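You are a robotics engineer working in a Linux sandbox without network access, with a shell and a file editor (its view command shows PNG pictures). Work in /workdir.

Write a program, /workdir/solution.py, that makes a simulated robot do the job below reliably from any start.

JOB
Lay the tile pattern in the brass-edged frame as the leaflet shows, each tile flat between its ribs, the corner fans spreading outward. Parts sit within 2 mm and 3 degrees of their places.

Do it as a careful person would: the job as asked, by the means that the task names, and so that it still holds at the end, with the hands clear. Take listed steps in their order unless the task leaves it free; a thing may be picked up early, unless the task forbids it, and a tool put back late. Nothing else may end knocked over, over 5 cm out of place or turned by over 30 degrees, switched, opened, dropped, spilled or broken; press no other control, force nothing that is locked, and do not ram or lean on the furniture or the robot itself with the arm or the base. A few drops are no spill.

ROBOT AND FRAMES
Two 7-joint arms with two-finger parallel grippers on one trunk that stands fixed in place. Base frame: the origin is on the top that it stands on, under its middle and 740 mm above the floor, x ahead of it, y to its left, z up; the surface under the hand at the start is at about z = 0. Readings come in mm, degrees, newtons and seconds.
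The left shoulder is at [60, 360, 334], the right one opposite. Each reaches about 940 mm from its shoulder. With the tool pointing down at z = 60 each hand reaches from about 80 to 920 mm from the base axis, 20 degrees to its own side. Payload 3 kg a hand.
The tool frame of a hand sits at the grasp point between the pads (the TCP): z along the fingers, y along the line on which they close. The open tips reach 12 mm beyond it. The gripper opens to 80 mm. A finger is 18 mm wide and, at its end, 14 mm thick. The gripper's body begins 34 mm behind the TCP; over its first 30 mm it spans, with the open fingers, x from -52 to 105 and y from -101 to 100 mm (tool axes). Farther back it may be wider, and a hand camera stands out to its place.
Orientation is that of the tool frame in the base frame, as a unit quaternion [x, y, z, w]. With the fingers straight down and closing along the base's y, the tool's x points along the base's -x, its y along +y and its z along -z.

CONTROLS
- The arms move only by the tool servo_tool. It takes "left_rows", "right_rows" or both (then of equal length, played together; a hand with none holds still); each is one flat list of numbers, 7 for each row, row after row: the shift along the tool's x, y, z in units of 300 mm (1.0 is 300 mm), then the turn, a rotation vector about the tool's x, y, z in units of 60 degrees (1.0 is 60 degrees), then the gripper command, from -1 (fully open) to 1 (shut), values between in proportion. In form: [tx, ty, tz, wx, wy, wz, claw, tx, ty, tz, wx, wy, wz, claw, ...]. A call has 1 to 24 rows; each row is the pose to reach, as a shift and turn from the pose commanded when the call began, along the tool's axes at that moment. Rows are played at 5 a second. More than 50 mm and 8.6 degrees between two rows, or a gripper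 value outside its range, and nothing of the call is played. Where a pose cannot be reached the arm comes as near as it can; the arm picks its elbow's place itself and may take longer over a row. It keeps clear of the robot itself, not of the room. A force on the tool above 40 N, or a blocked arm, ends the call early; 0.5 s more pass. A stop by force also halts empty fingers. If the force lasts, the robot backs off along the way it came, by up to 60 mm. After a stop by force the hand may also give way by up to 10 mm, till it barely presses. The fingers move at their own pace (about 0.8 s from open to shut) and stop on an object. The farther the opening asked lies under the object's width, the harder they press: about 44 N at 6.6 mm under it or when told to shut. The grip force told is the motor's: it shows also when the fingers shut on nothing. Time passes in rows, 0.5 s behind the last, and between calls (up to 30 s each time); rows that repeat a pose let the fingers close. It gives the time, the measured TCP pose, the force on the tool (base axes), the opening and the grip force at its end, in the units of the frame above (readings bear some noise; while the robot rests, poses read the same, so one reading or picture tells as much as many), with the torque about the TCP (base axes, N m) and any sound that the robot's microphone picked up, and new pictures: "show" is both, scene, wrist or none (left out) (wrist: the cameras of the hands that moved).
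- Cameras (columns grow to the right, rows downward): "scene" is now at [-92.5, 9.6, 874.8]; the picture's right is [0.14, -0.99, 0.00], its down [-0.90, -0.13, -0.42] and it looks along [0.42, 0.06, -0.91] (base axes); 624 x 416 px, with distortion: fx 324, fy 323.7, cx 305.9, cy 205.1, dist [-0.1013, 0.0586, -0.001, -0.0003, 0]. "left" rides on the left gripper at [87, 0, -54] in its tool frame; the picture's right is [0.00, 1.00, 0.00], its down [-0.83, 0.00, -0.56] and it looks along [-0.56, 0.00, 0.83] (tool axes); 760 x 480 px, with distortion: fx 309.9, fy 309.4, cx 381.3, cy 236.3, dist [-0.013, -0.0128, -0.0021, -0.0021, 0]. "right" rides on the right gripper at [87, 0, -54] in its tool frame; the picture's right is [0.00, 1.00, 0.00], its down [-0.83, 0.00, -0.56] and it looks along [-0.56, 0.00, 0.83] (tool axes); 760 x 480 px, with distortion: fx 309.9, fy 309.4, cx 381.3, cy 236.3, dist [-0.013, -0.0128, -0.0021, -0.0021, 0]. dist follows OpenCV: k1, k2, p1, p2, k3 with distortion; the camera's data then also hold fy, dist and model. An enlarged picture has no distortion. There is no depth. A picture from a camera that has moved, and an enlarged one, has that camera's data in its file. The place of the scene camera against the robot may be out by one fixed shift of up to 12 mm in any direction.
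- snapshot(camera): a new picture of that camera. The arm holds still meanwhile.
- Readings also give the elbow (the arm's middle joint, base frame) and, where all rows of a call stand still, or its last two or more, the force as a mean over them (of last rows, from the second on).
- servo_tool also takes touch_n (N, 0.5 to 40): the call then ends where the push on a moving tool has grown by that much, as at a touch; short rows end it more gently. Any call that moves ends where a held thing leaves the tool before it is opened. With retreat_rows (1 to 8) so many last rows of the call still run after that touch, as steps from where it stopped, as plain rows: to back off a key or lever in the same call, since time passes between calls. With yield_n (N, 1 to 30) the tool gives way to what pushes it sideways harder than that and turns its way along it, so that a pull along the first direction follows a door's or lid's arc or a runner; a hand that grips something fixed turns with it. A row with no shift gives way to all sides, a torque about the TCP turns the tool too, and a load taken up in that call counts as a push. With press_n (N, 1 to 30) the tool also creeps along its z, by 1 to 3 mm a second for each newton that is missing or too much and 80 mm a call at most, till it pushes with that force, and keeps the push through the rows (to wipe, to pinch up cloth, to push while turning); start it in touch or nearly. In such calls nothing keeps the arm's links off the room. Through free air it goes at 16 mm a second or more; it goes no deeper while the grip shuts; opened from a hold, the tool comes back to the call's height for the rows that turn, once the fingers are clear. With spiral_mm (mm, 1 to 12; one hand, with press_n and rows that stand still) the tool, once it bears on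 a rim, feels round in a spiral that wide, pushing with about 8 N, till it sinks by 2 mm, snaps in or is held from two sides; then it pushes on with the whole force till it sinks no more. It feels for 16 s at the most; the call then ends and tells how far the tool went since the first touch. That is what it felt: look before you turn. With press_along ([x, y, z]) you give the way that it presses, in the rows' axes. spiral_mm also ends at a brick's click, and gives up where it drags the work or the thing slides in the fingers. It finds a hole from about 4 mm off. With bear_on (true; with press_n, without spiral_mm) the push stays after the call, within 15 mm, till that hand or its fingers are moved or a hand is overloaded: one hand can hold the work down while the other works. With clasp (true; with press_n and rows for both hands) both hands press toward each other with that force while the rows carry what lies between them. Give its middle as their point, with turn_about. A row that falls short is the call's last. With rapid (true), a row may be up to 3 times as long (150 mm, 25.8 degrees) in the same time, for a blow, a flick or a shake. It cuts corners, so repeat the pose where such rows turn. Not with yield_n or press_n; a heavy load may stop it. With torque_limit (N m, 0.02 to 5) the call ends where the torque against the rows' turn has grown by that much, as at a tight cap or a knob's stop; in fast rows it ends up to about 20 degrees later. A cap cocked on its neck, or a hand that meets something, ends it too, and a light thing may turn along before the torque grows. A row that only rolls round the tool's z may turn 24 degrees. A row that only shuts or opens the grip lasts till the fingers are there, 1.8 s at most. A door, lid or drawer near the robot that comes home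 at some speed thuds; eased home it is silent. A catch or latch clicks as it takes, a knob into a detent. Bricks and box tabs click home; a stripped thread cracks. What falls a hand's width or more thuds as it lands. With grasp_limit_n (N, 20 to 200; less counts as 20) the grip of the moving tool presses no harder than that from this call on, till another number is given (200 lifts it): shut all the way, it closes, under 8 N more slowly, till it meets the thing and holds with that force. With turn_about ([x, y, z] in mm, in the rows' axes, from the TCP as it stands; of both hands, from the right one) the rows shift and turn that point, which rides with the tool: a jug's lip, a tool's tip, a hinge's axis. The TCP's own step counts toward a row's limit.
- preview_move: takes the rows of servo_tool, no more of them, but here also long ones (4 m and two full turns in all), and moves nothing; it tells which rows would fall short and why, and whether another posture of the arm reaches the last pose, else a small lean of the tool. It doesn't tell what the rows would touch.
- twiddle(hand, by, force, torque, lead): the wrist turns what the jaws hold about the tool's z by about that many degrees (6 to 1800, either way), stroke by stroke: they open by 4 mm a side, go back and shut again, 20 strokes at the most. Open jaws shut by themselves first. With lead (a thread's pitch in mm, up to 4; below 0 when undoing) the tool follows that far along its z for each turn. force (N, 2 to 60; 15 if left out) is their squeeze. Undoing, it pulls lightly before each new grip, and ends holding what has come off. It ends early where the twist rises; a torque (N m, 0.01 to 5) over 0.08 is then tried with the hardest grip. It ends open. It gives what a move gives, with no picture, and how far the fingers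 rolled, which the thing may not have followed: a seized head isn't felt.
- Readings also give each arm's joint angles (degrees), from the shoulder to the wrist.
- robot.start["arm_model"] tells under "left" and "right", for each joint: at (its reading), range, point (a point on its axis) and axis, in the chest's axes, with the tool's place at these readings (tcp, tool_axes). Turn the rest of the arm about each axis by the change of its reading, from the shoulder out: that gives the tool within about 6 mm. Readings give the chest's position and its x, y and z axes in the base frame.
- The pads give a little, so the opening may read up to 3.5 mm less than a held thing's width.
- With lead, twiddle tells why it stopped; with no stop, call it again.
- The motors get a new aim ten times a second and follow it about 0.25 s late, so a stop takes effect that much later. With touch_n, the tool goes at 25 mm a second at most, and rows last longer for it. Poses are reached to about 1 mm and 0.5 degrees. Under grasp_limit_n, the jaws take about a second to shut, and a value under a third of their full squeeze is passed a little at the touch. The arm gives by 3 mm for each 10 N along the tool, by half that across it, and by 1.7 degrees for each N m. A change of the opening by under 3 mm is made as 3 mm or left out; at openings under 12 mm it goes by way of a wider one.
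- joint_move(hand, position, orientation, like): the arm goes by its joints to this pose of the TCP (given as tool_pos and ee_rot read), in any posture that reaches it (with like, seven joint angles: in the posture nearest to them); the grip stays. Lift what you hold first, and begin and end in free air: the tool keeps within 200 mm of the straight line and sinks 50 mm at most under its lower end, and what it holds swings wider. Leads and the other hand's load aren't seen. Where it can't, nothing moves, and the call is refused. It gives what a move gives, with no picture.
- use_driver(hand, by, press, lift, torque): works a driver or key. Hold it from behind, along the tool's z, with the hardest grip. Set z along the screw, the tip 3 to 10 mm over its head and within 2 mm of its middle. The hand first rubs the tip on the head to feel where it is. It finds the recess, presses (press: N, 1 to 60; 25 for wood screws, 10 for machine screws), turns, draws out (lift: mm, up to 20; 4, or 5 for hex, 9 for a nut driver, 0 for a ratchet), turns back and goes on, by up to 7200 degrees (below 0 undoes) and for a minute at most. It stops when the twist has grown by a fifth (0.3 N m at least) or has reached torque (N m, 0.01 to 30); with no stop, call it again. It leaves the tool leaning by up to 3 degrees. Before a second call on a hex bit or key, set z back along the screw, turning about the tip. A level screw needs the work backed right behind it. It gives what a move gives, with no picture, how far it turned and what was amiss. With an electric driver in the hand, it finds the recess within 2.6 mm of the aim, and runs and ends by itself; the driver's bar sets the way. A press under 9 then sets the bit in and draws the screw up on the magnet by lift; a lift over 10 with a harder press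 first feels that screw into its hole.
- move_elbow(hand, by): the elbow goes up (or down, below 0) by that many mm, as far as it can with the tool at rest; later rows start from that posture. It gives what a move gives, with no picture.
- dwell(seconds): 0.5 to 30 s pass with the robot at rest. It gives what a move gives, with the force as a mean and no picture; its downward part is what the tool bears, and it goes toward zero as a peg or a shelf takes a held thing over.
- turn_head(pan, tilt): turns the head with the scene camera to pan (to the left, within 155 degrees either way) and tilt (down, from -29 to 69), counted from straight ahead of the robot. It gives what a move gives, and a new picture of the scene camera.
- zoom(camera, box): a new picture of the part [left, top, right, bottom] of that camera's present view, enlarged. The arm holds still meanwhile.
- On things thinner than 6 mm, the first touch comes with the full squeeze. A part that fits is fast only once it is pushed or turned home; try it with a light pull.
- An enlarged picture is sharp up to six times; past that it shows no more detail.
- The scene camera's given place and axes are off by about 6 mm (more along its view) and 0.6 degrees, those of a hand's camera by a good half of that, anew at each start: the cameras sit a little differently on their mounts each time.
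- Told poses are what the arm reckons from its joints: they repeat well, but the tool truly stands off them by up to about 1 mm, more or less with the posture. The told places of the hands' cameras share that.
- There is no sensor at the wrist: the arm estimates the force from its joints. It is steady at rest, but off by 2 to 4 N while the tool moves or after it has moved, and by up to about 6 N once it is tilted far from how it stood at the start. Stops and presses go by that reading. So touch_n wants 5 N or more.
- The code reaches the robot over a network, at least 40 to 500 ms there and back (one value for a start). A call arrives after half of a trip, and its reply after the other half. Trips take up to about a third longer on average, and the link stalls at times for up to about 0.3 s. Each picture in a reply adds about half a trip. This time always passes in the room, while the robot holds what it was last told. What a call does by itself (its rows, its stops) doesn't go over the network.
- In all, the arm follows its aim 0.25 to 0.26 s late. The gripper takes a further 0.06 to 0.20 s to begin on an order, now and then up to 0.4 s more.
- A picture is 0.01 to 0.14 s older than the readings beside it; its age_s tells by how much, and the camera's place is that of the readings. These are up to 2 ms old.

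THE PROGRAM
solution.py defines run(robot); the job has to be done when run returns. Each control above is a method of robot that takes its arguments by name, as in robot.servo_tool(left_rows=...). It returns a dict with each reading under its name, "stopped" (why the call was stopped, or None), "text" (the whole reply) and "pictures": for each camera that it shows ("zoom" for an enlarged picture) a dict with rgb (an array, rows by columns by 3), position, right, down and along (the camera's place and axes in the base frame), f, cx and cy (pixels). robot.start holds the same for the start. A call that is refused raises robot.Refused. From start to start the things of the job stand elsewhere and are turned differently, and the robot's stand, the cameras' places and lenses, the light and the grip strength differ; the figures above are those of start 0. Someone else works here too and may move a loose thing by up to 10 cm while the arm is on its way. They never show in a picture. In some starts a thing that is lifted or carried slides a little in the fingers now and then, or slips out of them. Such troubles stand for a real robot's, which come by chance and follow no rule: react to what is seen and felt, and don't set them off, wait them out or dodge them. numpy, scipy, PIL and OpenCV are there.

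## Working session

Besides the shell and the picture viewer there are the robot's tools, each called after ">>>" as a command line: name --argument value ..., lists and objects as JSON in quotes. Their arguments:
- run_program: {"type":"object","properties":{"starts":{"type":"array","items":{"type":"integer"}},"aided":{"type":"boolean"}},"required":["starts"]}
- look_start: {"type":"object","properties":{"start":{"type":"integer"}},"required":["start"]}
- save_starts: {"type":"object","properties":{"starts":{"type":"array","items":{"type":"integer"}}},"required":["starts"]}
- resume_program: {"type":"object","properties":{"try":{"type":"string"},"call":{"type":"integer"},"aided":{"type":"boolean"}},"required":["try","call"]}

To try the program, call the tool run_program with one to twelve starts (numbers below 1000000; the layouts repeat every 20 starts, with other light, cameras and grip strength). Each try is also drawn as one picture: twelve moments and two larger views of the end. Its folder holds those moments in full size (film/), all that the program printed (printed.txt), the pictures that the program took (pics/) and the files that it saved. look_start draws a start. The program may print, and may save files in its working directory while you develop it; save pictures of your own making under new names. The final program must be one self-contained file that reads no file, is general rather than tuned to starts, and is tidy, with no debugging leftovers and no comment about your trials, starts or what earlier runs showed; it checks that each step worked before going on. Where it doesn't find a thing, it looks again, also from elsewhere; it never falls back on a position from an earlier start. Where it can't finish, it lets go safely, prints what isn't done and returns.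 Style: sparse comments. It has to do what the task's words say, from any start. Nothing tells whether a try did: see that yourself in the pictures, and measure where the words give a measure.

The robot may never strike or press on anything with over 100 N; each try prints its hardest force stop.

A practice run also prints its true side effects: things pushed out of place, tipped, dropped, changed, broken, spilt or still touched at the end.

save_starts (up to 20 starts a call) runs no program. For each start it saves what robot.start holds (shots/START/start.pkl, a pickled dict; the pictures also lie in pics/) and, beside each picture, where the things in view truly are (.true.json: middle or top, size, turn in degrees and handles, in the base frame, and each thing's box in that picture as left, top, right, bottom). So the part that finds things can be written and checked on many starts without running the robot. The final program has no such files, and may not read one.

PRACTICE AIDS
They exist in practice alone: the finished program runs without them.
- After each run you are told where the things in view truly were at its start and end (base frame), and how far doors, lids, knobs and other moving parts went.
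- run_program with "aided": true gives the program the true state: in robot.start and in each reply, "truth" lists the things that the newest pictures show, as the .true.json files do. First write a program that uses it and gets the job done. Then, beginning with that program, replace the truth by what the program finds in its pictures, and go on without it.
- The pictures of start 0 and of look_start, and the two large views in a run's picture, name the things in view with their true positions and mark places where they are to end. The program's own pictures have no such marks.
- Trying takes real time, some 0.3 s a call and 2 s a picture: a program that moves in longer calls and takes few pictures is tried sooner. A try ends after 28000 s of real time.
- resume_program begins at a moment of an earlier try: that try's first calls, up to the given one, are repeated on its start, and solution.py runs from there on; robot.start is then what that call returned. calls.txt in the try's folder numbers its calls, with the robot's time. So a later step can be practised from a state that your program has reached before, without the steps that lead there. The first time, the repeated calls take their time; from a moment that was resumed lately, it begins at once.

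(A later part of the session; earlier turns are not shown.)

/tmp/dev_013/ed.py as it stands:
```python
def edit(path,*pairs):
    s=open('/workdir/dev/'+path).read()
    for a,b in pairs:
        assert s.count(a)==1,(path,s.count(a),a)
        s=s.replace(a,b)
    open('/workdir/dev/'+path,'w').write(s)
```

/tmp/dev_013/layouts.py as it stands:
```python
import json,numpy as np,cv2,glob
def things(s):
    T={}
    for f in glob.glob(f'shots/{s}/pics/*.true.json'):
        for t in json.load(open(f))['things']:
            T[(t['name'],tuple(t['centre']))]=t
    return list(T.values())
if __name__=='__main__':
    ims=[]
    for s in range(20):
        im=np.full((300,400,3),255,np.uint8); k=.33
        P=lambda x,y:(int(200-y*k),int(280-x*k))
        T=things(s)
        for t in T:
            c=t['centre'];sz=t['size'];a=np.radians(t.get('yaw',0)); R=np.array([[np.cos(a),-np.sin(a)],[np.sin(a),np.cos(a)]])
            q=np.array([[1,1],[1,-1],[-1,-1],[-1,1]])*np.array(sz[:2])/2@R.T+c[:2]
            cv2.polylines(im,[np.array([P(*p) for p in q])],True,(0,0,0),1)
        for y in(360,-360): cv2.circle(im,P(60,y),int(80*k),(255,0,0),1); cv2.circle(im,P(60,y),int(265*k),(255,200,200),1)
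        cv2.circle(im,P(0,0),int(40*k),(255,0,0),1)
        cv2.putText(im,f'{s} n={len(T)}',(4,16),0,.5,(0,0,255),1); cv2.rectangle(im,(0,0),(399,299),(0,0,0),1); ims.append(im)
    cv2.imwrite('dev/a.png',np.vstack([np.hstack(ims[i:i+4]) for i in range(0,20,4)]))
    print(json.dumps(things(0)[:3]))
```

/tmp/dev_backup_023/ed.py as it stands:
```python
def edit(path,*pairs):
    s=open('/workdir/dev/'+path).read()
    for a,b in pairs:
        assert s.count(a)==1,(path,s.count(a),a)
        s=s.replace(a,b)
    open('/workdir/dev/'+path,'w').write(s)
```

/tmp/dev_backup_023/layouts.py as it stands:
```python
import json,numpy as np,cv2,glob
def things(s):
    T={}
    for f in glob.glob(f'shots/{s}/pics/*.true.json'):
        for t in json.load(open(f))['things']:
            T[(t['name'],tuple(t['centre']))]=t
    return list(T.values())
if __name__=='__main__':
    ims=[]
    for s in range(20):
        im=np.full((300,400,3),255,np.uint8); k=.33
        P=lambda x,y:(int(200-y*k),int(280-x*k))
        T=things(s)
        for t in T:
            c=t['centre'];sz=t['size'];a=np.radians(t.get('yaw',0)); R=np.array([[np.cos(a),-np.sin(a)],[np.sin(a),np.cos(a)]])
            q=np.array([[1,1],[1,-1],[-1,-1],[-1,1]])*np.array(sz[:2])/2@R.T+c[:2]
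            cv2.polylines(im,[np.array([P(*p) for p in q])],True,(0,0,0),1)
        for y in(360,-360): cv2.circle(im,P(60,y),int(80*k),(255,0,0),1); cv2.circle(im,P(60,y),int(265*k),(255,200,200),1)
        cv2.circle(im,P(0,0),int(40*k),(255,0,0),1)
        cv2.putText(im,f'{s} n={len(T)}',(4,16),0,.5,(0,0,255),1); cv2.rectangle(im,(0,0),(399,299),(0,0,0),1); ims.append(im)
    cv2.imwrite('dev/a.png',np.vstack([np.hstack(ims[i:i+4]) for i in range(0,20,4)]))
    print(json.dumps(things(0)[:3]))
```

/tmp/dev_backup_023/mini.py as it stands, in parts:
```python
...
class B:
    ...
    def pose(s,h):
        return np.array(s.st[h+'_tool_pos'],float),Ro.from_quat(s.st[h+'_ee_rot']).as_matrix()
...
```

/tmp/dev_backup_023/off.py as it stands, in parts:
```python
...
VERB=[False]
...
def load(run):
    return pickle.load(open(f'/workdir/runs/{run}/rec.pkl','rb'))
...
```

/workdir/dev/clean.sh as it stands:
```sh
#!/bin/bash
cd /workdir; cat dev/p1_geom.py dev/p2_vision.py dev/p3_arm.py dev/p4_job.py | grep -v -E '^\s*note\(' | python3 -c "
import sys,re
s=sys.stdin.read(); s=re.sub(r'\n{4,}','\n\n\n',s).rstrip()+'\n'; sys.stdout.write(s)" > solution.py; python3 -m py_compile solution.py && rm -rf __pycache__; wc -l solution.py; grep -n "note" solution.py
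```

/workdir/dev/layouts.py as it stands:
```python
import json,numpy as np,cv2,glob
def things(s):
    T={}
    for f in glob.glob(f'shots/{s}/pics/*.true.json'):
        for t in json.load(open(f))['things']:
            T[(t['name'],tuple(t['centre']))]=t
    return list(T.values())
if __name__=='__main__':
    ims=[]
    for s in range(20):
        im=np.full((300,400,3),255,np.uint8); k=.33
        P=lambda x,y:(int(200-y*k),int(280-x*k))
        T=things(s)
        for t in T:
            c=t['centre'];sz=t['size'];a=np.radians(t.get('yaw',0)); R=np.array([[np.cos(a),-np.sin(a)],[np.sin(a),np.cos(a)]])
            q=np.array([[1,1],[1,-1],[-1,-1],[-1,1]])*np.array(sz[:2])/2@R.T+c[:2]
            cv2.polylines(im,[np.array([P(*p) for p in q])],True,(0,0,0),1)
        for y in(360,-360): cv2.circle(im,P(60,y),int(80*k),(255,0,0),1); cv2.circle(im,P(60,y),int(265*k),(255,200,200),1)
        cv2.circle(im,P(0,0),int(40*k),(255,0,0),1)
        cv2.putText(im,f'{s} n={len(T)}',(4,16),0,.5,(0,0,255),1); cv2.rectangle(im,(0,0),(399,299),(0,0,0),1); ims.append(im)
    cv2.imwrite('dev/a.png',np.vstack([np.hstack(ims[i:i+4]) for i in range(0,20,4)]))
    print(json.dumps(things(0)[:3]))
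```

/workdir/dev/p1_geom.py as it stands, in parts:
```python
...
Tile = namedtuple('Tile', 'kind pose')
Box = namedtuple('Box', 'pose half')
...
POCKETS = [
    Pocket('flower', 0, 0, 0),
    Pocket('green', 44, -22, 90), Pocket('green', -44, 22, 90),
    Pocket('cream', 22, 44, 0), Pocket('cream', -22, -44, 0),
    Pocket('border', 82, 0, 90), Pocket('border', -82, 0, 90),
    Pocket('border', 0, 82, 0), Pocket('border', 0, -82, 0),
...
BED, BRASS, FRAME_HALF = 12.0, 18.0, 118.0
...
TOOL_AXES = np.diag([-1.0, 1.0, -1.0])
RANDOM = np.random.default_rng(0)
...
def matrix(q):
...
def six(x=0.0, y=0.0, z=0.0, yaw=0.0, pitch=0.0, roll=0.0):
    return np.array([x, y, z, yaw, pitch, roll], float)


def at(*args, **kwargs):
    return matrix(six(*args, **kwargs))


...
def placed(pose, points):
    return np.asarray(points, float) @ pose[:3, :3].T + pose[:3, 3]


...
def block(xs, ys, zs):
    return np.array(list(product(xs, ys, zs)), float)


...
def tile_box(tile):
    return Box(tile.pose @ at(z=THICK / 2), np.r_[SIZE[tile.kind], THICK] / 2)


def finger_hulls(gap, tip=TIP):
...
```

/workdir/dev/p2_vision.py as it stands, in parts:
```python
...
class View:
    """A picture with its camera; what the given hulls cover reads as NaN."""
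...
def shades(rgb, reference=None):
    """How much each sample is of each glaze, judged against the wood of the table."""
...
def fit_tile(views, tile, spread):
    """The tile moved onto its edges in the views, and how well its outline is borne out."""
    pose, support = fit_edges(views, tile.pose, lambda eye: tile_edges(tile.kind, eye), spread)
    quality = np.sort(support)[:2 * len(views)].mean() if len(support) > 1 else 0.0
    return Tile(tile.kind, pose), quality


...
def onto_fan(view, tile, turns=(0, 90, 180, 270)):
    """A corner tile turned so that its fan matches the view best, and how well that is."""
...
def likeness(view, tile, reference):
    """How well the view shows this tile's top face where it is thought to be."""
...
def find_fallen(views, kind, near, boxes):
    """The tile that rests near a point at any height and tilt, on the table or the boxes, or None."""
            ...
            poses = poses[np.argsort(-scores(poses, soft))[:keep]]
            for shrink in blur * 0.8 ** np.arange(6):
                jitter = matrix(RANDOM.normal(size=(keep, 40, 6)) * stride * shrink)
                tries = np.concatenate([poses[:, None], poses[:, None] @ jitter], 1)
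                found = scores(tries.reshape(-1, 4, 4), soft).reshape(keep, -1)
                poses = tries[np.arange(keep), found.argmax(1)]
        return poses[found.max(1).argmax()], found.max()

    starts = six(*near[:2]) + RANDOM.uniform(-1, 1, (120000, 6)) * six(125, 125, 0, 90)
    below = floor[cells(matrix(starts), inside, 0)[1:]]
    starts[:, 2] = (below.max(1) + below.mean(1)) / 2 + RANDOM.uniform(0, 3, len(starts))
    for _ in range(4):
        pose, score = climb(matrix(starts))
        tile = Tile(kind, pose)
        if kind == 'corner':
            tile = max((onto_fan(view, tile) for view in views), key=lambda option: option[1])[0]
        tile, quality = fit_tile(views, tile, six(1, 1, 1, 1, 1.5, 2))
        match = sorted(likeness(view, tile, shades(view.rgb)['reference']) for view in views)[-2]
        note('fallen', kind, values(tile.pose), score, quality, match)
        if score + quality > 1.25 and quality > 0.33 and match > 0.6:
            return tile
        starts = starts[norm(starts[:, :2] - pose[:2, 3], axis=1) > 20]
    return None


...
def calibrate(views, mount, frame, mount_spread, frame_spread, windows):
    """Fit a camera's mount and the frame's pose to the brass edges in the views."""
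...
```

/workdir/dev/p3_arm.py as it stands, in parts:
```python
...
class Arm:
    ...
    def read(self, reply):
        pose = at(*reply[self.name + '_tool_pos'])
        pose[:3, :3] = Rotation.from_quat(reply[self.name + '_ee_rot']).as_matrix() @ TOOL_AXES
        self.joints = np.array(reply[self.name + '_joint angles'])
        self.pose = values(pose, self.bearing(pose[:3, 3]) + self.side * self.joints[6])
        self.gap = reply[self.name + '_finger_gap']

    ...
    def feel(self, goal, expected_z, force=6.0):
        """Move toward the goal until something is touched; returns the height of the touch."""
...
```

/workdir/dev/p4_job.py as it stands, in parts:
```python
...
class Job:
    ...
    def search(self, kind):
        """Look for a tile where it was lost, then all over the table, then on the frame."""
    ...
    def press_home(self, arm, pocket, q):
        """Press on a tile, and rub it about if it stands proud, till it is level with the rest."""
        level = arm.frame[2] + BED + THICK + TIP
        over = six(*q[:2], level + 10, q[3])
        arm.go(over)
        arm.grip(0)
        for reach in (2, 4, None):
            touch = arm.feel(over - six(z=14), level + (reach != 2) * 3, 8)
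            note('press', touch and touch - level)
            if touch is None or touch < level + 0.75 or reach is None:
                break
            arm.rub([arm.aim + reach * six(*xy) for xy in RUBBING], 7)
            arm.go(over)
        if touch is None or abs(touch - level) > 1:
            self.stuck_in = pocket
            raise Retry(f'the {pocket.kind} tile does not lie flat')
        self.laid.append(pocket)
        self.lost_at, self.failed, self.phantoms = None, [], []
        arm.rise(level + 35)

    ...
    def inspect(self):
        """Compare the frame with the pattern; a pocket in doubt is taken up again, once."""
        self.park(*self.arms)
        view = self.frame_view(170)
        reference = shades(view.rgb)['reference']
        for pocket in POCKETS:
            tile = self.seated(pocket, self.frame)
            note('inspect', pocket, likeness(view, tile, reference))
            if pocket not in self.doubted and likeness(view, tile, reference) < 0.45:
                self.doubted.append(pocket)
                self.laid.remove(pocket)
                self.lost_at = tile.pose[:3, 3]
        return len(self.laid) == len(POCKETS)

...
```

```bash
cd /workdir; cat > dev/t34.py <<'E'
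exec(open('/workdir/dev/off.py').read())
import warnings; warnings.simplefilter('ignore')
VERB[0]=True
run=sys.argv[1]; side=sys.argv[2]; fx,fy=map(float,sys.argv[3:5]); pk=int(sys.argv[5]); groups=[g.split(',') for g in sys.argv[6:]]
def pic(f):
    j=json.load(open(f[:-4]+'.json')); j=j.get('camera',j); j['rgb']=cv2.imread(f)[...,::-1]; return j
fs=sorted(glob.glob(f'runs/{run}/pics/*_{side}.png'),key=lambda f:int(f.split('/')[-1].split('_')[0]))
cam=np.eye(4); cam[:3,:3]=Rotation.from_matrix(np.array([[0,1,0],[-.83,0,-.56],[-.56,0,.83]]).T).as_matrix(); cam[:3,3]=(87,0,-54)
T=np.eye(4); T[:3,:3]=TOOL_AXES; cam=T@cam
def view(f,mount,spare):
    p=pic(f); hand=View(p,np.eye(4)).told@inv(cam)
    hulls=[placed(hand,h+spare*np.sign(h-h.mean(0))) for h in finger_hulls(0,9.3)]+[placed(hand,block((-38,0),(-65,65),(34,)))]
    return View(p,matrix(mount),hulls)
V=[view(f,six(),5) for f in fs[1:11]]
sp=six(5,5,8,.5,.5,.5),six(10,10,0,3)
m,fr,_=calibrate(V,six(),six(fx,fy),*sp,(8,6,4,3)); m,fr,_=calibrate(V,m,fr,*sp,(2.5,1.5))
seated=lambda p: Tile(p.kind,matrix(fr)@at(p.x,p.y,BED,p.yaw))
boxes=[tile_box(seated(p)) for p in POCKETS if p is not POCKETS[pk]]+[Box(matrix(fr),(118,118,10)),Box(matrix(fr),(101,101,12))]
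for g in groups:
    W=[view(f'runs/{run}/pics/{n}_{side}.png',m,1) for n in g]
    print([round(likeness(v,seated(POCKETS[pk]),None),2) for v in W])
    for k in range(2): print('->',find_fallen(W,POCKETS[pk].kind,seated(POCKETS[pk]).pose[:3,3],boxes) is not None)
E
python3 dev/t34.py 026_start1202 right 405 150 9 550,553,556,559 619,622,625,628 635,638,641,645 2>&1 | sed -E 's/ +/ /g'
```

```text
calib 10 [-1.29 -0.34 -3.75 0.39 0.05 0.29] [405.65 150.3 0. -0.04 0. 0. ] 167.9 0.43
calib 10 [-1.39 -0.54 -3.65 0.37 0.06 0.24] [405.68 150.23 0. -0.02 0. 0. ] 176.4 0.38
[np.float64(0.91), np.float64(0.92), np.float64(0.94), np.float64(0.89)]
fallen corner [487.77 233.1 11.75 179.23 -1.28 -7.41] 1.1 0.32 0.29
fallen corner [374.55 152.34 26.09 91.94 0.24 13.09] 0.48 0.1 0.26
fallen corner [ 374.8 114.86 27.48 -179.1 -6.21 14.34] 0.47 0.06 0.12
fallen corner [575.31 240.85 -0.02 -5.8 -20.71 8.82] 0.42 0.07 0.1
-> False
fallen corner [487.74 233.02 11.76 179.17 -1.66 -7.01] 1.11 0.32 0.29
fallen corner [374.96 151.73 26.3 95.07 1.12 12.24] 0.49 0.11 0.22
fallen corner [487.8 232.86 11.91 -0.95 1.2 5.92] 0.98 0.59 0.93
-> True
[np.float64(0.93), np.float64(0.93), np.float64(0.93), np.float64(0.95)]
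fallen corner [488.54 232.11 11.79 179.55 1.02 -2.74] 0.96 0.22 0.35
fallen corner [574.14 350.39 -1.01 100.14 -17.14 -6.65] 0.39 0.07 0.13
fallen corner [400.78 187.63 29.22 92.66 -37.07 -18.29] 0.37 0.03 -0.04
fallen corner [575.07 342.12 0.32 82.21 10.3 -18.56] 0.37 0.06 0.03
-> False
fallen corner [488.55 232.18 11.5 0.2 -1.36 0.13] 0.95 0.42 0.93
-> True
[np.float64(0.92), np.float64(0.91), np.float64(0.94), np.float64(0.96)]
fallen corner [488.38 232.15 11.45 -1.33 -1.39 1.35] 1.17 0.52 0.95
-> True
fallen corner [488.36 231.73 11.34 -1.1 -1.54 -1.25] 1.18 0.51 0.94
-> True
```

```bash
cd /workdir/dev; python3 - <<'E'
from ed import edit
edit('p2_vision.py',
("""        tile = Tile(kind, pose)
        if kind == 'corner':
            tile = max((onto_fan(view, tile) for view in views), key=lambda option: option[1])[0]
        tile, quality = fit_tile(views, tile, six(1, 1, 1, 1, 1.5, 2))
        match = sorted(likeness(view, tile, shades(view.rgb)['reference']) for view in views)[-2]
""",
"""        turns = (0, 90, 180, 270) if kind == 'corner' else (0,)
        tile, quality, match = max((judge(pose @ at(yaw=turn)) for turn in turns), key=lambda j: j[1] + j[2])
"""),
("""    starts = six(*near[:2]) + RANDOM""",
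"""    def judge(pose):
        tile, quality = fit_tile(views, Tile(kind, pose), six(1.5, 1.5, 1, 1.5, 2, 2))
        matches = sorted(likeness(view, tile, shades(view.rgb)['reference']) for view in views)
        return tile, quality, matches[-2]

    starts = six(*near[:2]) + RANDOM"""))
edit('p4_job.py',
("touch = arm.feel(over - six(z=14), level","touch = arm.feel(over - six(z=17), level"),
("if touch is None or abs(touch - level) > 1:","if touch is None or not -2.5 < touch - level < 1.3:"))
E
cd ..; python3 dev/t34.py 026_start1202 right 405 150 9 550,553,556,559 619,622,625,628 635,638,641,645 2>&1 | sed -E 's/ +/ /g' | tail -n +3; cd dev; timeout 500 python3 t33.py corner 024_start7 024_start4 017_start13 017_start18 | cut -c1-150
```

```text
[np.float64(0.91), np.float64(0.92), np.float64(0.94), np.float64(0.89)]
fallen corner [487.97 233.16 11.93 -0.98 0.47 7.9 ] 1.1 0.59 0.93
-> True
fallen corner [488.05 232.58 11.76 -0.58 -1.25 3.58] 1.08 0.59 0.94
-> True
[np.float64(0.93), np.float64(0.93), np.float64(0.93), np.float64(0.95)]
fallen corner [488.24 232.34 11.64 -0.05 1.7 2.56] 0.95 0.42 0.93
-> True
fallen corner [488.13 232.35 11.44 0.71 3.05 2.13] 0.94 0.42 0.93
-> True
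[np.float64(0.92), np.float64(0.91), np.float64(0.94), np.float64(0.96)]
fallen corner [488.32 231.83 11.34 -0.9 -1.27 -0.71] 1.16 0.51 0.94
-> True
fallen corner [488.43 232.26 11.44 -0.9 -1.58 1.99] 1.18 0.52 0.95
-> True
24:7 486 corner old N new Y T [([486.0, 27.0, 24.0], 29)] [487 27 18] 0.91 0.51 0.80 8s
24:7 558 corner old N new N T [([486.0, 27.0, 24.0], 29)] [487 21 17] 0.81 0.53 -0.00 | [488 29 16] 0.68 0.54 0.33 | [484 -131 13] 0.48 0.19 0.12 | [4
24:7 571 corner old N new Y T [([486.0, 27.0, 24.0], 29)] [489 28 17] 0.93 0.50 0.83 8s
24:7 584 corner old N new N T [] [485 -135 11] 0.46 0.16 0.34 | [402 -102 28] 0.39 0.05 0.32 | [324 -134 11] 0.37 0.14 0.21 | [364 -101 28] 0.34 0.04 
24:7 620 corner old N new N T [] [541 205 9] 0.78 0.39 0.69 | [590 162 -1] 0.53 0.15 0.15 | [598 158 -2] 0.51 0.11 0.12 | [700 111 -2] 0.48 0.07 0.05 
24:7 758 corner old Y new Y T [([486.0, 27.0, 24.0], 29), ([418.0, 25.0, 30.0], 0)] [487 25 18] 0.99 0.54 0.94 8s
24:7 1110 corner old Y new Y T [([408.0, -259.0, 6.0], 0)] [408 -258 -2] 1.12 0.58 0.95 7s
24:7 1232 corner old Y new Y T [([343.0, -51.0, 30.0], 0)] [343 -50 23] 0.88 0.55 0.94 7s
24:7 1468 corner old Y new Y T [] [501 -244 13] 1.09 0.29 -0.02 | [492 -229 8] 0.94 0.51 0.85 10s
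24:7 1484 corner old N new N T [] [493 -227 9] 0.49 0.24 0.31 | [413 -103 23] 0.47 0.05 0.28 | [486 -136 11] 0.43 0.13 0.33 | [370 -108 27] 0.38 0.09 
24:7 1551 corner old N new N T [([486.0, 27.0, 24.0], 29)] [487 18 19] 0.74 0.40 0.15 | [488 31 15] 0.69 0.47 0.19 | [335 -128 21] 0.51 0.19 0.34 | [3
24:7 1564 corner old N new Y T [([486.0, 27.0, 24.0], 29)] [488 27 17] 0.93 0.48 0.84 8s
24:7 1577 corner old Y new Y T [([490.0, -224.0, 6.0], 0)] [491 -223 -2] 1.05 0.62 0.94 8s
24:4 398 corner old Y new Y T [([401.0, 385.0, 6.0], 0)] [401 385 -1] 1.05 0.56 0.95 7s
24:4 424 corner old Y new Y T [([429.0, -186.0, 6.0], 0)] [430 -185 -1] 1.06 0.59 0.95 8s
24:4 497 corner old N new Y T [([331.0, 36.0, 30.0], 0)] [332 37 23] 0.73 0.58 0.94 7s
24:4 566 corner old Y new Y T [([331.0, 36.0, 30.0], 0)] [332 36 23] 1.09 0.59 0.96 8s
17:13 546 corner old N new N T [([476.0, -7.0, 23.0], 35)] [475 -6 16] 0.76 0.47 0.90 | [482 18 11] 0.52 0.16 0.29 | [570 -88 -3] 0.46 0.09 0.30 | [57
17:13 656 corner old Y new Y T [([362.0, 132.0, 30.0], 0)] [362 131 23] 0.92 0.52 0.94 9s
17:13 728 corner old Y new Y T [([450.0, -43.0, 6.0], 0)] [451 -42 -1] 0.92 0.55 0.92 8s
17:18 630 corner old Y new Y T [([349.0, -101.0, 6.0], 0)] [466 -133 12] 1.24 0.42 0.00 | [350 -102 -1] 0.90 0.54 0.94 11s
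17:18 657 corner old Y new Y T [([326.0, -34.0, 25.0], 22)] [327 -34 18] 0.89 0.57 0.94 8s
```

```bash
cd /workdir; (cd dev; python3 -c "
from ed import edit
edit('p2_vision.py',('score + quality > 1.25','score + quality > 1.2'))"); python3 - <<'E'
exec(open('/workdir/dev/off.py').read())
import os,re
for run in sorted(os.listdir('runs')):
    if run[:3] not in ('020','021','023'): continue
    prev=None
    for r in load(run):
        if r[0]!='call' or r[2]!='servo_tool': continue
        s=r[4]['stopped'] or ''
        if '40 N' in s:
            a='left' if 'left hand' in s else 'right'
            print(run[4:],r[1],r[3].get('touch_n'),re.search(r'row (\d+)',s).group(1),a,prev[4][a+'_tool_pos'],r[4][a+'_tool_pos'],r[4][a+'_force'],r[4][a+'_finger_gap'],round(r[4]['time']-prev[4]['time'],1), s[95:200] if 'start22' in run else '')
        prev=r
E
```

```text
start25 247 6.0 6 right [391.6, -271.2, 34.8] [392.4, -271.3, 24.0] [-1.2, 0.4, -0.6] 38.0 1.7 
start25 341 6.0 11 left [474.7, 309.6, 34.9] [474.2, 309.9, 12.5] [1.1, -0.4, 0.1] 38.0 2.9 
start28 320 6.0 12 right [370.5, -398.5, 35.3] [370.5, -399.5, 12.6] [-1.5, 2.3, 2.6] 38.1 2.9 
start29 120 6.0 11 right [427.8, -103.9, 34.7] [428.3, -103.7, 12.3] [0.2, 0.6, 1.2] 49.7 2.8 
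start39 128 6.0 12 right [379.1, -192.1, 35.0] [378.9, -191.5, 12.0] [1.4, -0.8, -1.1] 49.6 2.9 
start41 321 6.0 12 left [387.9, 579.0, 34.9] [389.0, 579.7, 12.2] [-1.0, -0.5, 1.6] 38.4 2.9 
start41 375 6.0 10 right [342.9, -265.0, 34.4] [342.6, -265.0, 12.9] [-1.8, -0.6, -0.2] 38.0 2.5 
start43 193 6.0 13 right [367.8, -217.8, 34.2] [368.0, -218.1, 12.0] [1.0, 0.4, -1.1] 49.5 3.1 
start50 196 None 16 right [332.5, -93.6, 39.3] [331.0, -96.6, 36.2] [-0.9, -1.6, 1.9] 0.0 3.7 
start53 286 6.0 12 right [336.1, -210.4, 34.9] [335.8, -209.9, 12.7] [-1.4, -0.1, 1.8] 38.0 3.0 
start56 105 6.0 17 left [404.2, 0.4, 39.3] [403.9, 0.4, 31.0] [0.0, 0.5, 2.0] 39.2 3.9 
start58 121 6.0 13 right [367.4, -155.7, 35.3] [368.2, -155.8, 12.8] [-0.3, -1.7, 0.5] 49.9 3.3 
start101 98 6.0 16 left [304.5, 149.3, 39.0] [305.3, 150.3, 29.5] [0.8, 0.8, -1.1] 39.2 3.7 
start61 364 6.0 13 right [343.3, -265.6, 34.5] [343.2, -265.9, 11.8] [-0.6, -1.8, 0.3] 38.0 3.1 
start77 286 6.0 13 right [400.1, -405.1, 35.3] [400.3, -405.2, 12.3] [-1.0, -1.4, 1.6] 37.9 3.1 
start79 367 6.0 11 right [364.5, -328.2, 34.8] [364.6, -328.3, 12.7] [-0.6, 1.1, 1.8] 38.0 2.7 
start80 92 6.0 12 left [385.3, 230.3, 34.9] [385.8, 230.0, 12.3] [-1.0, 0.6, 0.5] 49.6 3.2 
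```

```bash
cd /workdir/dev; python3 - <<'E'
from ed import edit
edit('p4_job.py',
("""            if pocket not in self.doubted and likeness(view, tile, reference) < 0.45:
                self.doubted.append(pocket)
                self.laid.remove(pocket)
                self.lost_at = tile.pose[:3, 3]
""",
"""            if likeness(view, tile, reference) < 0.45:
                print('Not confirmed by the last look:', pocket)
                if pocket not in self.doubted:
                    self.doubted.append(pocket)
                    self.laid.remove(pocket)
                    self.lost_at = tile.pose[:3, 3]
"""))
E
cd ..; dev/clean.sh; python3 dev/lint.py | tail -4; awk '{ if (length($0)>110) print FNR": "length($0) }' solution.py; diff dev/clean_026.py solution.py; cp solution.py dev/clean_028.py; md5sum solution.py
```

```text
1384 solution.py
unused arg leaflet_edges eye
unused def run
unused arg carry_aside pockets
463a464,468
>     def judge(pose):
>         tile, quality = fit_tile(views, Tile(kind, pose), six(1.5, 1.5, 1, 1.5, 2, 2))
>         matches = sorted(likeness(view, tile, shades(view.rgb)['reference']) for view in views)
>         return tile, quality, matches[-2]
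> 
469,474c474,476
<         tile = Tile(kind, pose)
<         if kind == 'corner':
<             tile = max((onto_fan(view, tile) for view in views), key=lambda option: option[1])[0]
<         tile, quality = fit_tile(views, tile, six(1, 1, 1, 1, 1.5, 2))
<         match = sorted(likeness(view, tile, shades(view.rgb)['reference']) for view in views)[-2]
<         if score + quality > 1.25 and quality > 0.33 and match > 0.6:
---
>         turns = (0, 90, 180, 270) if kind == 'corner' else (0,)
>         tile, quality, match = max((judge(pose @ at(yaw=turn)) for turn in turns), key=lambda j: j[1] + j[2])
>         if score + quality > 1.2 and quality > 0.33 and match > 0.6:
1195c1197
<             touch = arm.feel(over - six(z=14), level + (reach != 2) * 3, 8)
---
>             touch = arm.feel(over - six(z=17), level + (reach != 2) * 3, 8)
1200c1202
<         if touch is None or abs(touch - level) > 1:
---
>         if touch is None or not -2.5 < touch - level < 1.3:
1339,1342c1341,1346
<             if pocket not in self.doubted and likeness(view, tile, reference) < 0.45:
<                 self.doubted.append(pocket)
<                 self.laid.remove(pocket)
<                 self.lost_at = tile.pose[:3, 3]
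---
>             if likeness(view, tile, reference) < 0.45:
>                 print('Not confirmed by the last look:', pocket)
>                 if pocket not in self.doubted:
>                     self.doubted.append(pocket)
>                     self.laid.remove(pocket)
>                     self.lost_at = tile.pose[:3, 3]
ff810164795530724525407752b7c261  solution.py
```

>>> run_program --starts '[3410,3411,3412,3413,3414,3415,3416,3417,3418,3419]'

```text
start 3410: the program ran to its end; ended at 873 s after 718 calls; force stops 1, the hardest at 40 N; side effects: none; picture: runs/028_start3410/film.png
truly, at the start (base frame, mm): flower tile middle [352.0, 180.0, 6.0], turned -92.0 degrees; oblong tile middle [191.0, 146.0, 6.0], turned 135.0 degrees; border tile middle [362.0, 283.0, 6.0], turned -11.0 degrees; corner tile middle [441.0, -225.0, 6.0], turned -68.0 degrees; oblong tile middle [241.0, -288.0, 6.0], turned -63.0 degrees; border tile middle [378.0, 362.0, 6.0], turned -22.0 degrees; corner tile middle [460.0, -352.0, 6.0], turned 46.0 degrees; oblong tile middle [342.0, -249.0, 6.0], turned -96.0 degrees; border tile middle [247.0, -390.0, 6.0], turned -14.0 degrees; corner tile middle [574.0, 192.0, 6.0], turned -33.0 degrees; oblong tile middle [287.0, 182.0, 6.0], turned -104.0 degrees; border tile middle [280.0, -484.0, 6.0], turned 154.0 degrees; corner tile middle [412.0, -450.0, 6.0], turned -136.0 degrees; leaflet middle [599.0, -65.0, 133.0], turned -91.0 degrees
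truly, at the end (base frame, mm): flower tile middle [355.0, -51.0, 18.0], turned -90.0 degrees; oblong tile middle [400.0, -72.0, 18.0], turned 90.0 degrees; border tile middle [355.0, -132.0, 18.0], turned 0.0 degrees; corner tile middle [437.0, 32.0, 18.0], turned 0.0 degrees; oblong tile middle [377.0, -7.0, 18.0], turned 0.0 degrees; border tile middle [355.0, 32.0, 18.0], turned 1.0 degrees; corner tile middle [273.0, 32.0, 18.0], turned 90.0 degrees; oblong tile middle [312.0, -27.0, 18.0], turned -90.0 degrees; border tile middle [273.0, -49.0, 18.0], turned -90.0 degrees; corner tile middle [273.0, -132.0, 18.0], turned 179.0 degrees; oblong tile middle [333.0, -94.0, 18.0], turned -180.0 degrees; border tile middle [437.0, -50.0, 18.0], turned 90.0 degrees; corner tile middle [437.0, -132.0, 18.0], turned -90.0 degrees
Trying again: the green tile is not where it was

start 3411: the program ran to its end; ended at 678 s after 497 calls; force stops 0; side effects: none; picture: runs/028_start3411/film.png
truly, at the start (base frame, mm): flower tile middle [483.0, 200.0, 6.0], turned -173.0 degrees; oblong tile middle [292.0, 177.0, 6.0], turned -74.0 degrees; border tile middle [485.0, 342.0, 6.0], turned -2.0 degrees; corner tile middle [499.0, -191.0, 6.0], turned -95.0 degrees; oblong tile middle [290.0, -201.0, 6.0], turned -77.0 degrees; border tile middle [290.0, 360.0, 6.0], turned -34.0 degrees; corner tile middle [514.0, -289.0, 6.0], turned 5.0 degrees; oblong tile middle [441.0, -252.0, 6.0], turned -81.0 degrees; border tile middle [379.0, -340.0, 6.0], turned -8.0 degrees; corner tile middle [478.0, 267.0, 6.0], turned -101.0 degrees; oblong tile middle [416.0, 226.0, 6.0], turned -93.0 degrees; border tile middle [522.0, -422.0, 6.0],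 turned 8.0 degrees; corner tile middle [605.0, -289.0, 6.0], turned 97.0 degrees; leaflet middle [643.0, 1.0, 133.0], turned -88.0 degrees
truly, at the end (base frame, mm): flower tile middle [404.0, 0.0, 18.0], turned 180.0 degrees; oblong tile middle [362.0, 22.0, 18.0], turned -90.0 degrees; border tile middle [323.0, -1.0, 18.0], turned -90.0 degrees; corner tile middle [323.0, -82.0, 18.0], turned -180.0 degrees; oblong tile middle [427.0, 44.0, 18.0], turned 0.0 degrees; border tile middle [487.0, -1.0, 18.0], turned -90.0 degrees; corner tile middle [323.0, 82.0, 18.0], turned 90.0 degrees; oblong tile middle [449.0, -21.0, 18.0], turned -90.0 degrees; border tile middle [406.0, -82.0, 18.0], turned 0.0 degrees; corner tile middle [487.0, -82.0, 18.0], turned -91.0 degrees; oblong tile middle [383.0, -44.0, 18.0], turned 180.0 degrees; border tile middle [405.0, 82.0, 18.0], turned 0.0 degrees; corner tile middle [487.0, 83.0, 18.0], turned 0.0 degrees
Trying again: the fingers missed the border tile

start 3412: the program ran to its end; ended at 796 s after 472 calls; force stops 1, the hardest at 40 N; side effects: none; picture: runs/028_start3412/film.png
truly, at the start (base frame, mm): flower tile middle [503.0, 367.0, 6.0], turned -72.0 degrees; oblong tile middle [309.0, 399.0, 6.0], turned -20.0 degrees; border tile middle [350.0, 471.0, 6.0], turned 9.0 degrees; corner tile middle [487.0, -71.0, 6.0], turned 34.0 degrees; oblong tile middle [252.0, -26.0, 6.0], turned -126.0 degrees; border tile middle [385.0, 532.0, 6.0], turned -1.0 degrees; corner tile middle [487.0, -159.0, 6.0], turned 85.0 degrees; oblong tile middle [402.0, -59.0, 6.0], turned -118.0 degrees; border tile middle [360.0, -177.0, 6.0], turned 11.0 degrees; corner tile middle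 [640.0, 430.0, 6.0], turned -114.0 degrees; oblong tile middle [415.0, 338.0, 6.0], turned -89.0 degrees; border tile middle [330.0, -250.0, 6.0], turned 17.0 degrees; corner tile middle [539.0, -230.0, 6.0], turned 68.0 degrees; leaflet middle [642.0, 136.0, 133.0], turned -90.0 degrees
truly, at the end (base frame, mm): flower tile middle [405.0, 149.0, 18.0], turned -90.0 degrees; oblong tile middle [361.0, 173.0, 18.0], turned -89.0 degrees; border tile middle [406.0, 233.0, 18.0], turned 0.0 degrees; corner tile middle [487.0, 232.0, 18.0], turned 0.0 degrees; oblong tile middle [383.0, 107.0, 18.0], turned 180.0 degrees; border tile middle [404.0, 68.0, 18.0], turned 0.0 degrees; corner tile middle [323.0, 68.0, 18.0], turned -180.0 degrees; oblong tile middle [449.0, 129.0, 18.0], turned -89.0 degrees; border tile middle [323.0, 151.0, 18.0], turned 90.0 degrees; corner tile middle [486.0, 68.0, 18.0], turned -90.0 degrees; oblong tile middle [427.0, 194.0, 18.0], turned 1.0 degrees; border tile middle [487.0, 150.0, 18.0], turned 90.0 degrees; corner tile middle [323.0, 232.0, 18.0], turned 90.0 degrees

start 3413: the program ran to its end; ended at 618 s after 440 calls; force stops 0; side effects: none; picture: runs/028_start3413/film.png
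truly, at the start (base frame, mm): flower tile middle [500.0, 313.0, 6.0], turned -74.0 degrees; oblong tile middle [298.0, 315.0, 6.0], turned -63.0 degrees; border tile middle [423.0, 436.0, 6.0], turned -171.0 degrees; corner tile middle [467.0, -68.0, 6.0], turned -93.0 degrees; oblong tile middle [233.0, -116.0, 6.0], turned -51.0 degrees; border tile middle [406.0, 518.0, 6.0], turned -6.0 degrees; corner tile middle [585.0, -189.0, 6.0], turned 21.0 degrees; oblong tile middle [407.0, -102.0, 6.0], turned -89.0 degrees; border tile middle [336.0, -211.0, 6.0], turned -3.0 degrees; corner tile middle [532.0, 406.0, 6.0], turned 152.0 degrees; oblong tile middle [428.0, 307.0, 6.0], turned -106.0 degrees; border tile middle [372.0, -320.0, 6.0], turned 13.0 degrees; corner tile middle [644.0, -238.0, 6.0], turned 108.0 degrees; leaflet middle [654.0, 100.0, 133.0], turned -90.0 degrees
truly, at the end (base frame, mm): flower tile middle [406.0, 100.0, 18.0], turned -90.0 degrees; oblong tile middle [449.0, 78.0, 18.0], turned -89.0 degrees; border tile middle [405.0, 18.0, 18.0], turned 180.0 degrees; corner tile middle [488.0, 19.0, 18.0], turned -90.0 degrees; oblong tile middle [383.0, 56.0, 18.0], turned 0.0 degrees; border tile middle [405.0, 182.0, 18.0], turned 0.0 degrees; corner tile middle [487.0, 182.0, 18.0], turned -1.0 degrees; oblong tile middle [362.0, 122.0, 18.0], turned -90.0 degrees; border tile middle [488.0, 100.0, 18.0], turned 90.0 degrees; corner tile middle [323.0, 17.0, 18.0], turned -180.0 degrees; oblong tile middle [427.0, 144.0, 18.0], turned -180.0 degrees; border tile middle [323.0, 101.0, 18.0], turned 90.0 degrees; corner tile middle [323.0, 182.0, 18.0], turned 90.0 degrees
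Trying again: the flower tile is not where it was

start 3414: the program ran to its end; ended at 865 s after 486 calls; force stops 0; side effects: none; picture: runs/028_start3414/film.png
truly, at the start (base frame, mm): flower tile middle [413.0, 130.0, 6.0], turned -69.0 degrees; oblong tile middle [211.0, 183.0, 6.0], turned -103.0 degrees; border tile middle [332.0, 257.0, 6.0], turned 0.0 degrees; corner tile middle [433.0, -213.0, 6.0], turned -60.0 degrees; oblong tile middle [221.0, -281.0, 6.0], turned -143.0 degrees; border tile middle [438.0, 381.0, 6.0], turned 2.0 degrees; corner tile middle [463.0, -331.0, 6.0], turned 44.0 degrees; oblong tile middle [352.0, -266.0, 6.0], turned -110.0 degrees; border tile middle [293.0, -379.0, 6.0], turned 17.0 degrees; corner tile middle [537.0, 228.0, 6.0], turned -120.0 degrees; oblong tile middle [286.0, 180.0, 6.0], turned -83.0 degrees; border tile middle [362.0, -464.0, 6.0], turned -18.0 degrees; corner tile middle [415.0, -391.0, 6.0], turned 32.0 degrees; leaflet middle [601.0, -78.0, 133.0], turned -90.0 degrees
truly, at the end (base frame, mm): flower tile middle [356.0, -49.0, 18.0], turned -90.0 degrees; oblong tile middle [399.0, -73.0, 18.0], turned -90.0 degrees; border tile middle [273.0, -50.0, 18.0], turned -90.0 degrees; corner tile middle [436.0, -132.0, 18.0], turned -90.0 degrees; oblong tile middle [378.0, -7.0, 18.0], turned -180.0 degrees; border tile middle [356.0, 32.0, 18.0], turned 0.0 degrees; corner tile middle [438.0, 33.0, 18.0], turned 0.0 degrees; oblong tile middle [312.0, -28.0, 18.0], turned -90.0 degrees; border tile middle [436.0, -50.0, 18.0], turned 90.0 degrees; corner tile middle [273.0, -132.0, 18.0], turned 180.0 degrees; oblong tile middle [333.0, -93.0, 18.0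], turned 0.0 degrees; border tile middle [355.0, -132.0, 18.0], turned 0.0 degrees; corner tile middle [273.0, 32.0, 18.0], turned 90.0 degrees
Trying again: the left arm stopped: stopped in row 4 (left hand): the held thing left the tool; the commanded pose is now the measured one

start 3415: the program ran to its end; ended at 787 s after 483 calls; force stops 0; side effects: none; picture: runs/028_start3415/film.png
truly, at the start (base frame, mm): flower tile middle [507.0, 264.0, 6.0], turned -97.0 degrees; oblong tile middle [268.0, 260.0, 6.0], turned -73.0 degrees; border tile middle [358.0, 369.0, 6.0], turned -4.0 degrees; corner tile middle [465.0, -141.0, 6.0], turned -119.0 degrees; oblong tile middle [222.0, -146.0, 6.0], turned 41.0 degrees; border tile middle [518.0, 427.0, 6.0], turned -168.0 degrees; corner tile middle [588.0, -229.0, 6.0], turned -6.0 degrees; oblong tile middle [371.0, -167.0, 6.0], turned -77.0 degrees; border tile middle [430.0, -288.0, 6.0], turned -2.0 degrees; corner tile middle [445.0, 277.0, 6.0], turned -76.0 degrees; oblong tile middle [370.0, 247.0, 6.0], turned -120.0 degrees; border tile middle [459.0, -394.0, 6.0], turned -31.0 degrees; corner tile middle [567.0, -325.0, 6.0], turned 97.0 degrees; leaflet middle [654.0, 50.0, 133.0], turned -90.0 degrees
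truly, at the end (base frame, mm): flower tile middle [405.0, 50.0, 18.0], turned -90.0 degrees; oblong tile middle [449.0, 27.0, 18.0], turned -90.0 degrees; border tile middle [488.0, 50.0, 18.0], turned -90.0 degrees; corner tile middle [487.0, 131.0, 18.0], turned 0.0 degrees; oblong tile middle [427.0, 93.0, 18.0], turned 0.0 degrees; border tile middle [405.0, 132.0, 18.0], turned 180.0 degrees; corner tile middle [323.0, -31.0, 18.0], turned 180.0 degrees; oblong tile middle [362.0, 72.0, 18.0], turned -90.0 degrees; border tile middle [323.0, 50.0, 18.0], turned 90.0 degrees; corner tile middle [487.0, -32.0, 18.0], turned -90.0 degrees; oblong tile middle [384.0, 7.0, 18.0], turned -180.0 degrees; border tile middle [405.0, -32.0, 18.0], turned 0.0 degrees; corner tile middle [323.0, 132.0, 18.0], turned 89.0 degrees
Trying again: the green tile is not where it was

start 3416: the program ran to its end; ended at 583 s after 436 calls; force stops 1, the hardest at 40 N; side effects: none; picture: runs/028_start3416/film.png
truly, at the start (base frame, mm): flower tile middle [442.0, 205.0, 6.0], turned 102.0 degrees; oblong tile middle [209.0, 138.0, 6.0], turned -82.0 degrees; border tile middle [324.0, 334.0, 6.0], turned 9.0 degrees; corner tile middle [514.0, -217.0, 6.0], turned 124.0 degrees; oblong tile middle [330.0, -226.0, 6.0], turned -54.0 degrees; border tile middle [478.0, 365.0, 6.0], turned -16.0 degrees; corner tile middle [500.0, -290.0, 6.0], turned -19.0 degrees; oblong tile middle [440.0, -201.0, 6.0], turned 73.0 degrees; border tile middle [406.0, -344.0, 6.0], turned 4.0 degrees; corner tile middle [542.0, 284.0, 6.0], turned -73.0 degrees; oblong tile middle [356.0, 217.0, 6.0], turned -17.0 degrees; border tile middle [522.0,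 -433.0, 6.0], turned 6.0 degrees; corner tile middle [637.0, -270.0, 6.0], turned 118.0 degrees; leaflet middle [654.0, 0.0, 133.0], turned -90.0 degrees
truly, at the end (base frame, mm): flower tile middle [406.0, -1.0, 18.0], turned 90.0 degrees; oblong tile middle [362.0, 23.0, 18.0], turned -90.0 degrees; border tile middle [488.0, 0.0, 18.0], turned 90.0 degrees; corner tile middle [323.0, 82.0, 18.0], turned 90.0 degrees; oblong tile middle [427.0, 43.0, 18.0], turned 0.0 degrees; border tile middle [405.0, 82.0, 18.0], turned 0.0 degrees; corner tile middle [487.0, -82.0, 18.0], turned -90.0 degrees; oblong tile middle [449.0, -22.0, 18.0], turned 91.0 degrees; border tile middle [406.0, -82.0, 18.0], turned 0.0 degrees; corner tile middle [488.0, 82.0, 18.0], turned 1.0 degrees; oblong tile middle [384.0, -44.0, 18.0], turned 0.0 degrees; border tile middle [324.0, 0.0, 18.0], turned 90.0 degrees; corner tile middle [322.0, -82.0, 18.0], turned 179.0 degrees

start 3417: the program ran to its end; ended at 913 s after 569 calls; force stops 0; side effects: none; picture: runs/028_start3417/film.png
truly, at the start (base frame, mm): flower tile middle [398.0, 238.0, 6.0], turned 89.0 degrees; oblong tile middle [129.0, 217.0, 6.0], turned -85.0 degrees; border tile middle [250.0, 315.0, 6.0], turned -11.0 degrees; corner tile middle [337.0, -188.0, 6.0], turned 85.0 degrees; oblong tile middle [119.0, -154.0, 6.0], turned -120.0 degrees; border tile middle [247.0, 404.0, 6.0], turned 26.0 degrees; corner tile middle [458.0, -272.0, 6.0], turned -75.0 degrees; oblong tile middle [247.0, -213.0, 6.0], turned -57.0 degrees; border tile middle [255.0, -312.0, 6.0], turned 3.0 degrees; corner tile middle [339.0, 179.0, 6.0], turned 149.0 degrees; oblong tile middle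 [242.0, 200.0, 6.0], turned -89.0 degrees; border tile middle [401.0, -406.0, 6.0], turned -10.0 degrees; corner tile middle [566.0, -244.0, 6.0], turned 94.0 degrees; leaflet middle [554.0, 0.0, 133.0], turned -90.0 degrees
truly, at the end (base frame, mm): flower tile middle [306.0, 0.0, 18.0], turned 90.0 degrees; oblong tile middle [349.0, -23.0, 18.0], turned -90.0 degrees; border tile middle [305.0, 83.0, 18.0], turned 0.0 degrees; corner tile middle [223.0, 82.0, 18.0], turned 90.0 degrees; oblong tile middle [328.0, 43.0, 18.0], turned 180.0 degrees; border tile middle [387.0, 0.0, 18.0], turned -90.0 degrees; corner tile middle [387.0, -83.0, 18.0], turned -90.0 degrees; oblong tile middle [262.0, 22.0, 18.0], turned -90.0 degrees; border tile middle [223.0, -1.0, 18.0], turned 90.0 degrees; corner tile middle [223.0, -82.0, 18.0], turned -180.0 degrees; oblong tile middle [283.0, -44.0, 18.0], turned 0.0 degrees; border tile middle [305.0, -82.0, 18.0], turned 0.0 degrees; corner tile middle [387.0, 82.0, 18.0], turned 0.0 degrees
Trying again: the right arm stopped: stopped in row 6 (right hand): the held thing left the tool; the commanded pose is now the measured one

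start 3418: the program ran to its end; ended at 681 s after 481 calls; force stops 0; side effects: none; picture: runs/028_start3418/film.png
truly, at the start (base frame, mm): flower tile middle [512.0, 240.0, 6.0], turned -89.0 degrees; oblong tile middle [232.0, 266.0, 6.0], turned -83.0 degrees; border tile middle [326.0, 357.0, 6.0], turned 0.0 degrees; corner tile middle [487.0, -128.0, 6.0], turned -179.0 degrees; oblong tile middle [253.0, -141.0, 6.0], turned -108.0 degrees; border tile middle [306.0, 477.0, 6.0], turned -32.0 degrees; corner tile middle [578.0, -222.0, 6.0], turned 32.0 degrees; oblong tile middle [368.0, -156.0, 6.0], turned -83.0 degrees; border tile middle [396.0, -259.0, 6.0], turned -4.0 degrees; corner tile middle [546.0, 362.0, 6.0], turned 161.0 degrees; oblong tile middle [413.0, 275.0, 6.0], turned -90.0 degrees; border tile middle [513.0, -352.0, 6.0], turned 9.0 degrees; corner tile middle [406.0, -329.0, 6.0], turned 127.0 degrees; leaflet middle [654.0, 50.0, 133.0], turned -90.0 degrees
truly, at the end (base frame, mm): flower tile middle [405.0, 50.0, 18.0], turned -90.0 degrees; oblong tile middle [450.0, 27.0, 18.0], turned -90.0 degrees; border tile middle [323.0, 50.0, 18.0], turned 90.0 degrees; corner tile middle [487.0, -31.0, 18.0], turned -90.0 degrees; oblong tile middle [383.0, 6.0, 18.0], turned -180.0 degrees; border tile middle [487.0, 50.0, 18.0], turned -90.0 degrees; corner tile middle [487.0, 131.0, 18.0], turned 0.0 degrees; oblong tile middle [361.0, 71.0, 18.0], turned -90.0 degrees; border tile middle [405.0, -32.0, 18.0], turned 0.0 degrees; corner tile middle [323.0, 132.0, 18.0], turned 90.0 degrees; oblong tile middle [427.0, 94.0, 18.0], turned 0.0 degrees; border tile middle [405.0, 132.0, 18.0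], turned 0.0 degrees; corner tile middle [322.0, -32.0, 18.0], turned 180.0 degrees
Trying again: the fingers missed the green tile

start 3419: the program ran to its end; ended at 861 s after 485 calls; force stops 0; side effects: none; picture: runs/028_start3419/film.png
truly, at the start (base frame, mm): flower tile middle [447.0, 166.0, 6.0], turned -78.0 degrees; oblong tile middle [265.0, 207.0, 6.0], turned 34.0 degrees; border tile middle [315.0, 331.0, 6.0], turned 8.0 degrees; corner tile middle [381.0, -269.0, 6.0], turned -83.0 degrees; oblong tile middle [245.0, -222.0, 6.0], turned -125.0 degrees; border tile middle [362.0, 429.0, 6.0], turned -8.0 degrees; corner tile middle [515.0, -258.0, 6.0], turned -29.0 degrees; oblong tile middle [379.0, -192.0, 6.0], turned -93.0 degrees; border tile middle [284.0, -309.0, 6.0], turned 2.0 degrees; corner tile middle [474.0, 311.0, 6.0], turned -110.0 degrees; oblong tile middle [369.0, 209.0, 6.0], turned -111.0 degrees; border tile middle [328.0, -442.0, 6.0], turned -11.0 degrees; corner tile middle [435.0, -360.0, 6.0], turned 91.0 degrees; leaflet middle [594.0, 23.0, 133.0], turned -89.0 degrees
truly, at the end (base frame, mm): flower tile middle [355.0, 0.0, 18.0], turned -90.0 degrees; oblong tile middle [400.0, -22.0, 18.0], turned 90.0 degrees; border tile middle [272.0, 0.0, 18.0], turned 90.0 degrees; corner tile middle [437.0, -82.0, 18.0], turned -90.0 degrees; oblong tile middle [376.0, 43.0, 18.0], turned -180.0 degrees; border tile middle [354.0, 83.0, 18.0], turned 0.0 degrees; corner tile middle [437.0, 82.0, 18.0], turned 0.0 degrees; oblong tile middle [312.0, 23.0, 18.0], turned -90.0 degrees; border tile middle [356.0, -82.0, 18.0], turned 1.0 degrees; corner tile middle [273.0, -81.0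, 18.0], turned 180.0 degrees; oblong tile middle [332.0, -44.0, 18.0], turned -180.0 degrees; border tile middle [437.0, 0.0, 18.0], turned 90.0 degrees; corner tile middle [273.0, 82.0, 18.0], turned 91.0 degrees
Trying again: the left arm stopped: stopped in row 3 (left hand): the held thing left the tool; the commanded pose is now the measured one
Trying again: the right arm stopped: the arm fell short
```

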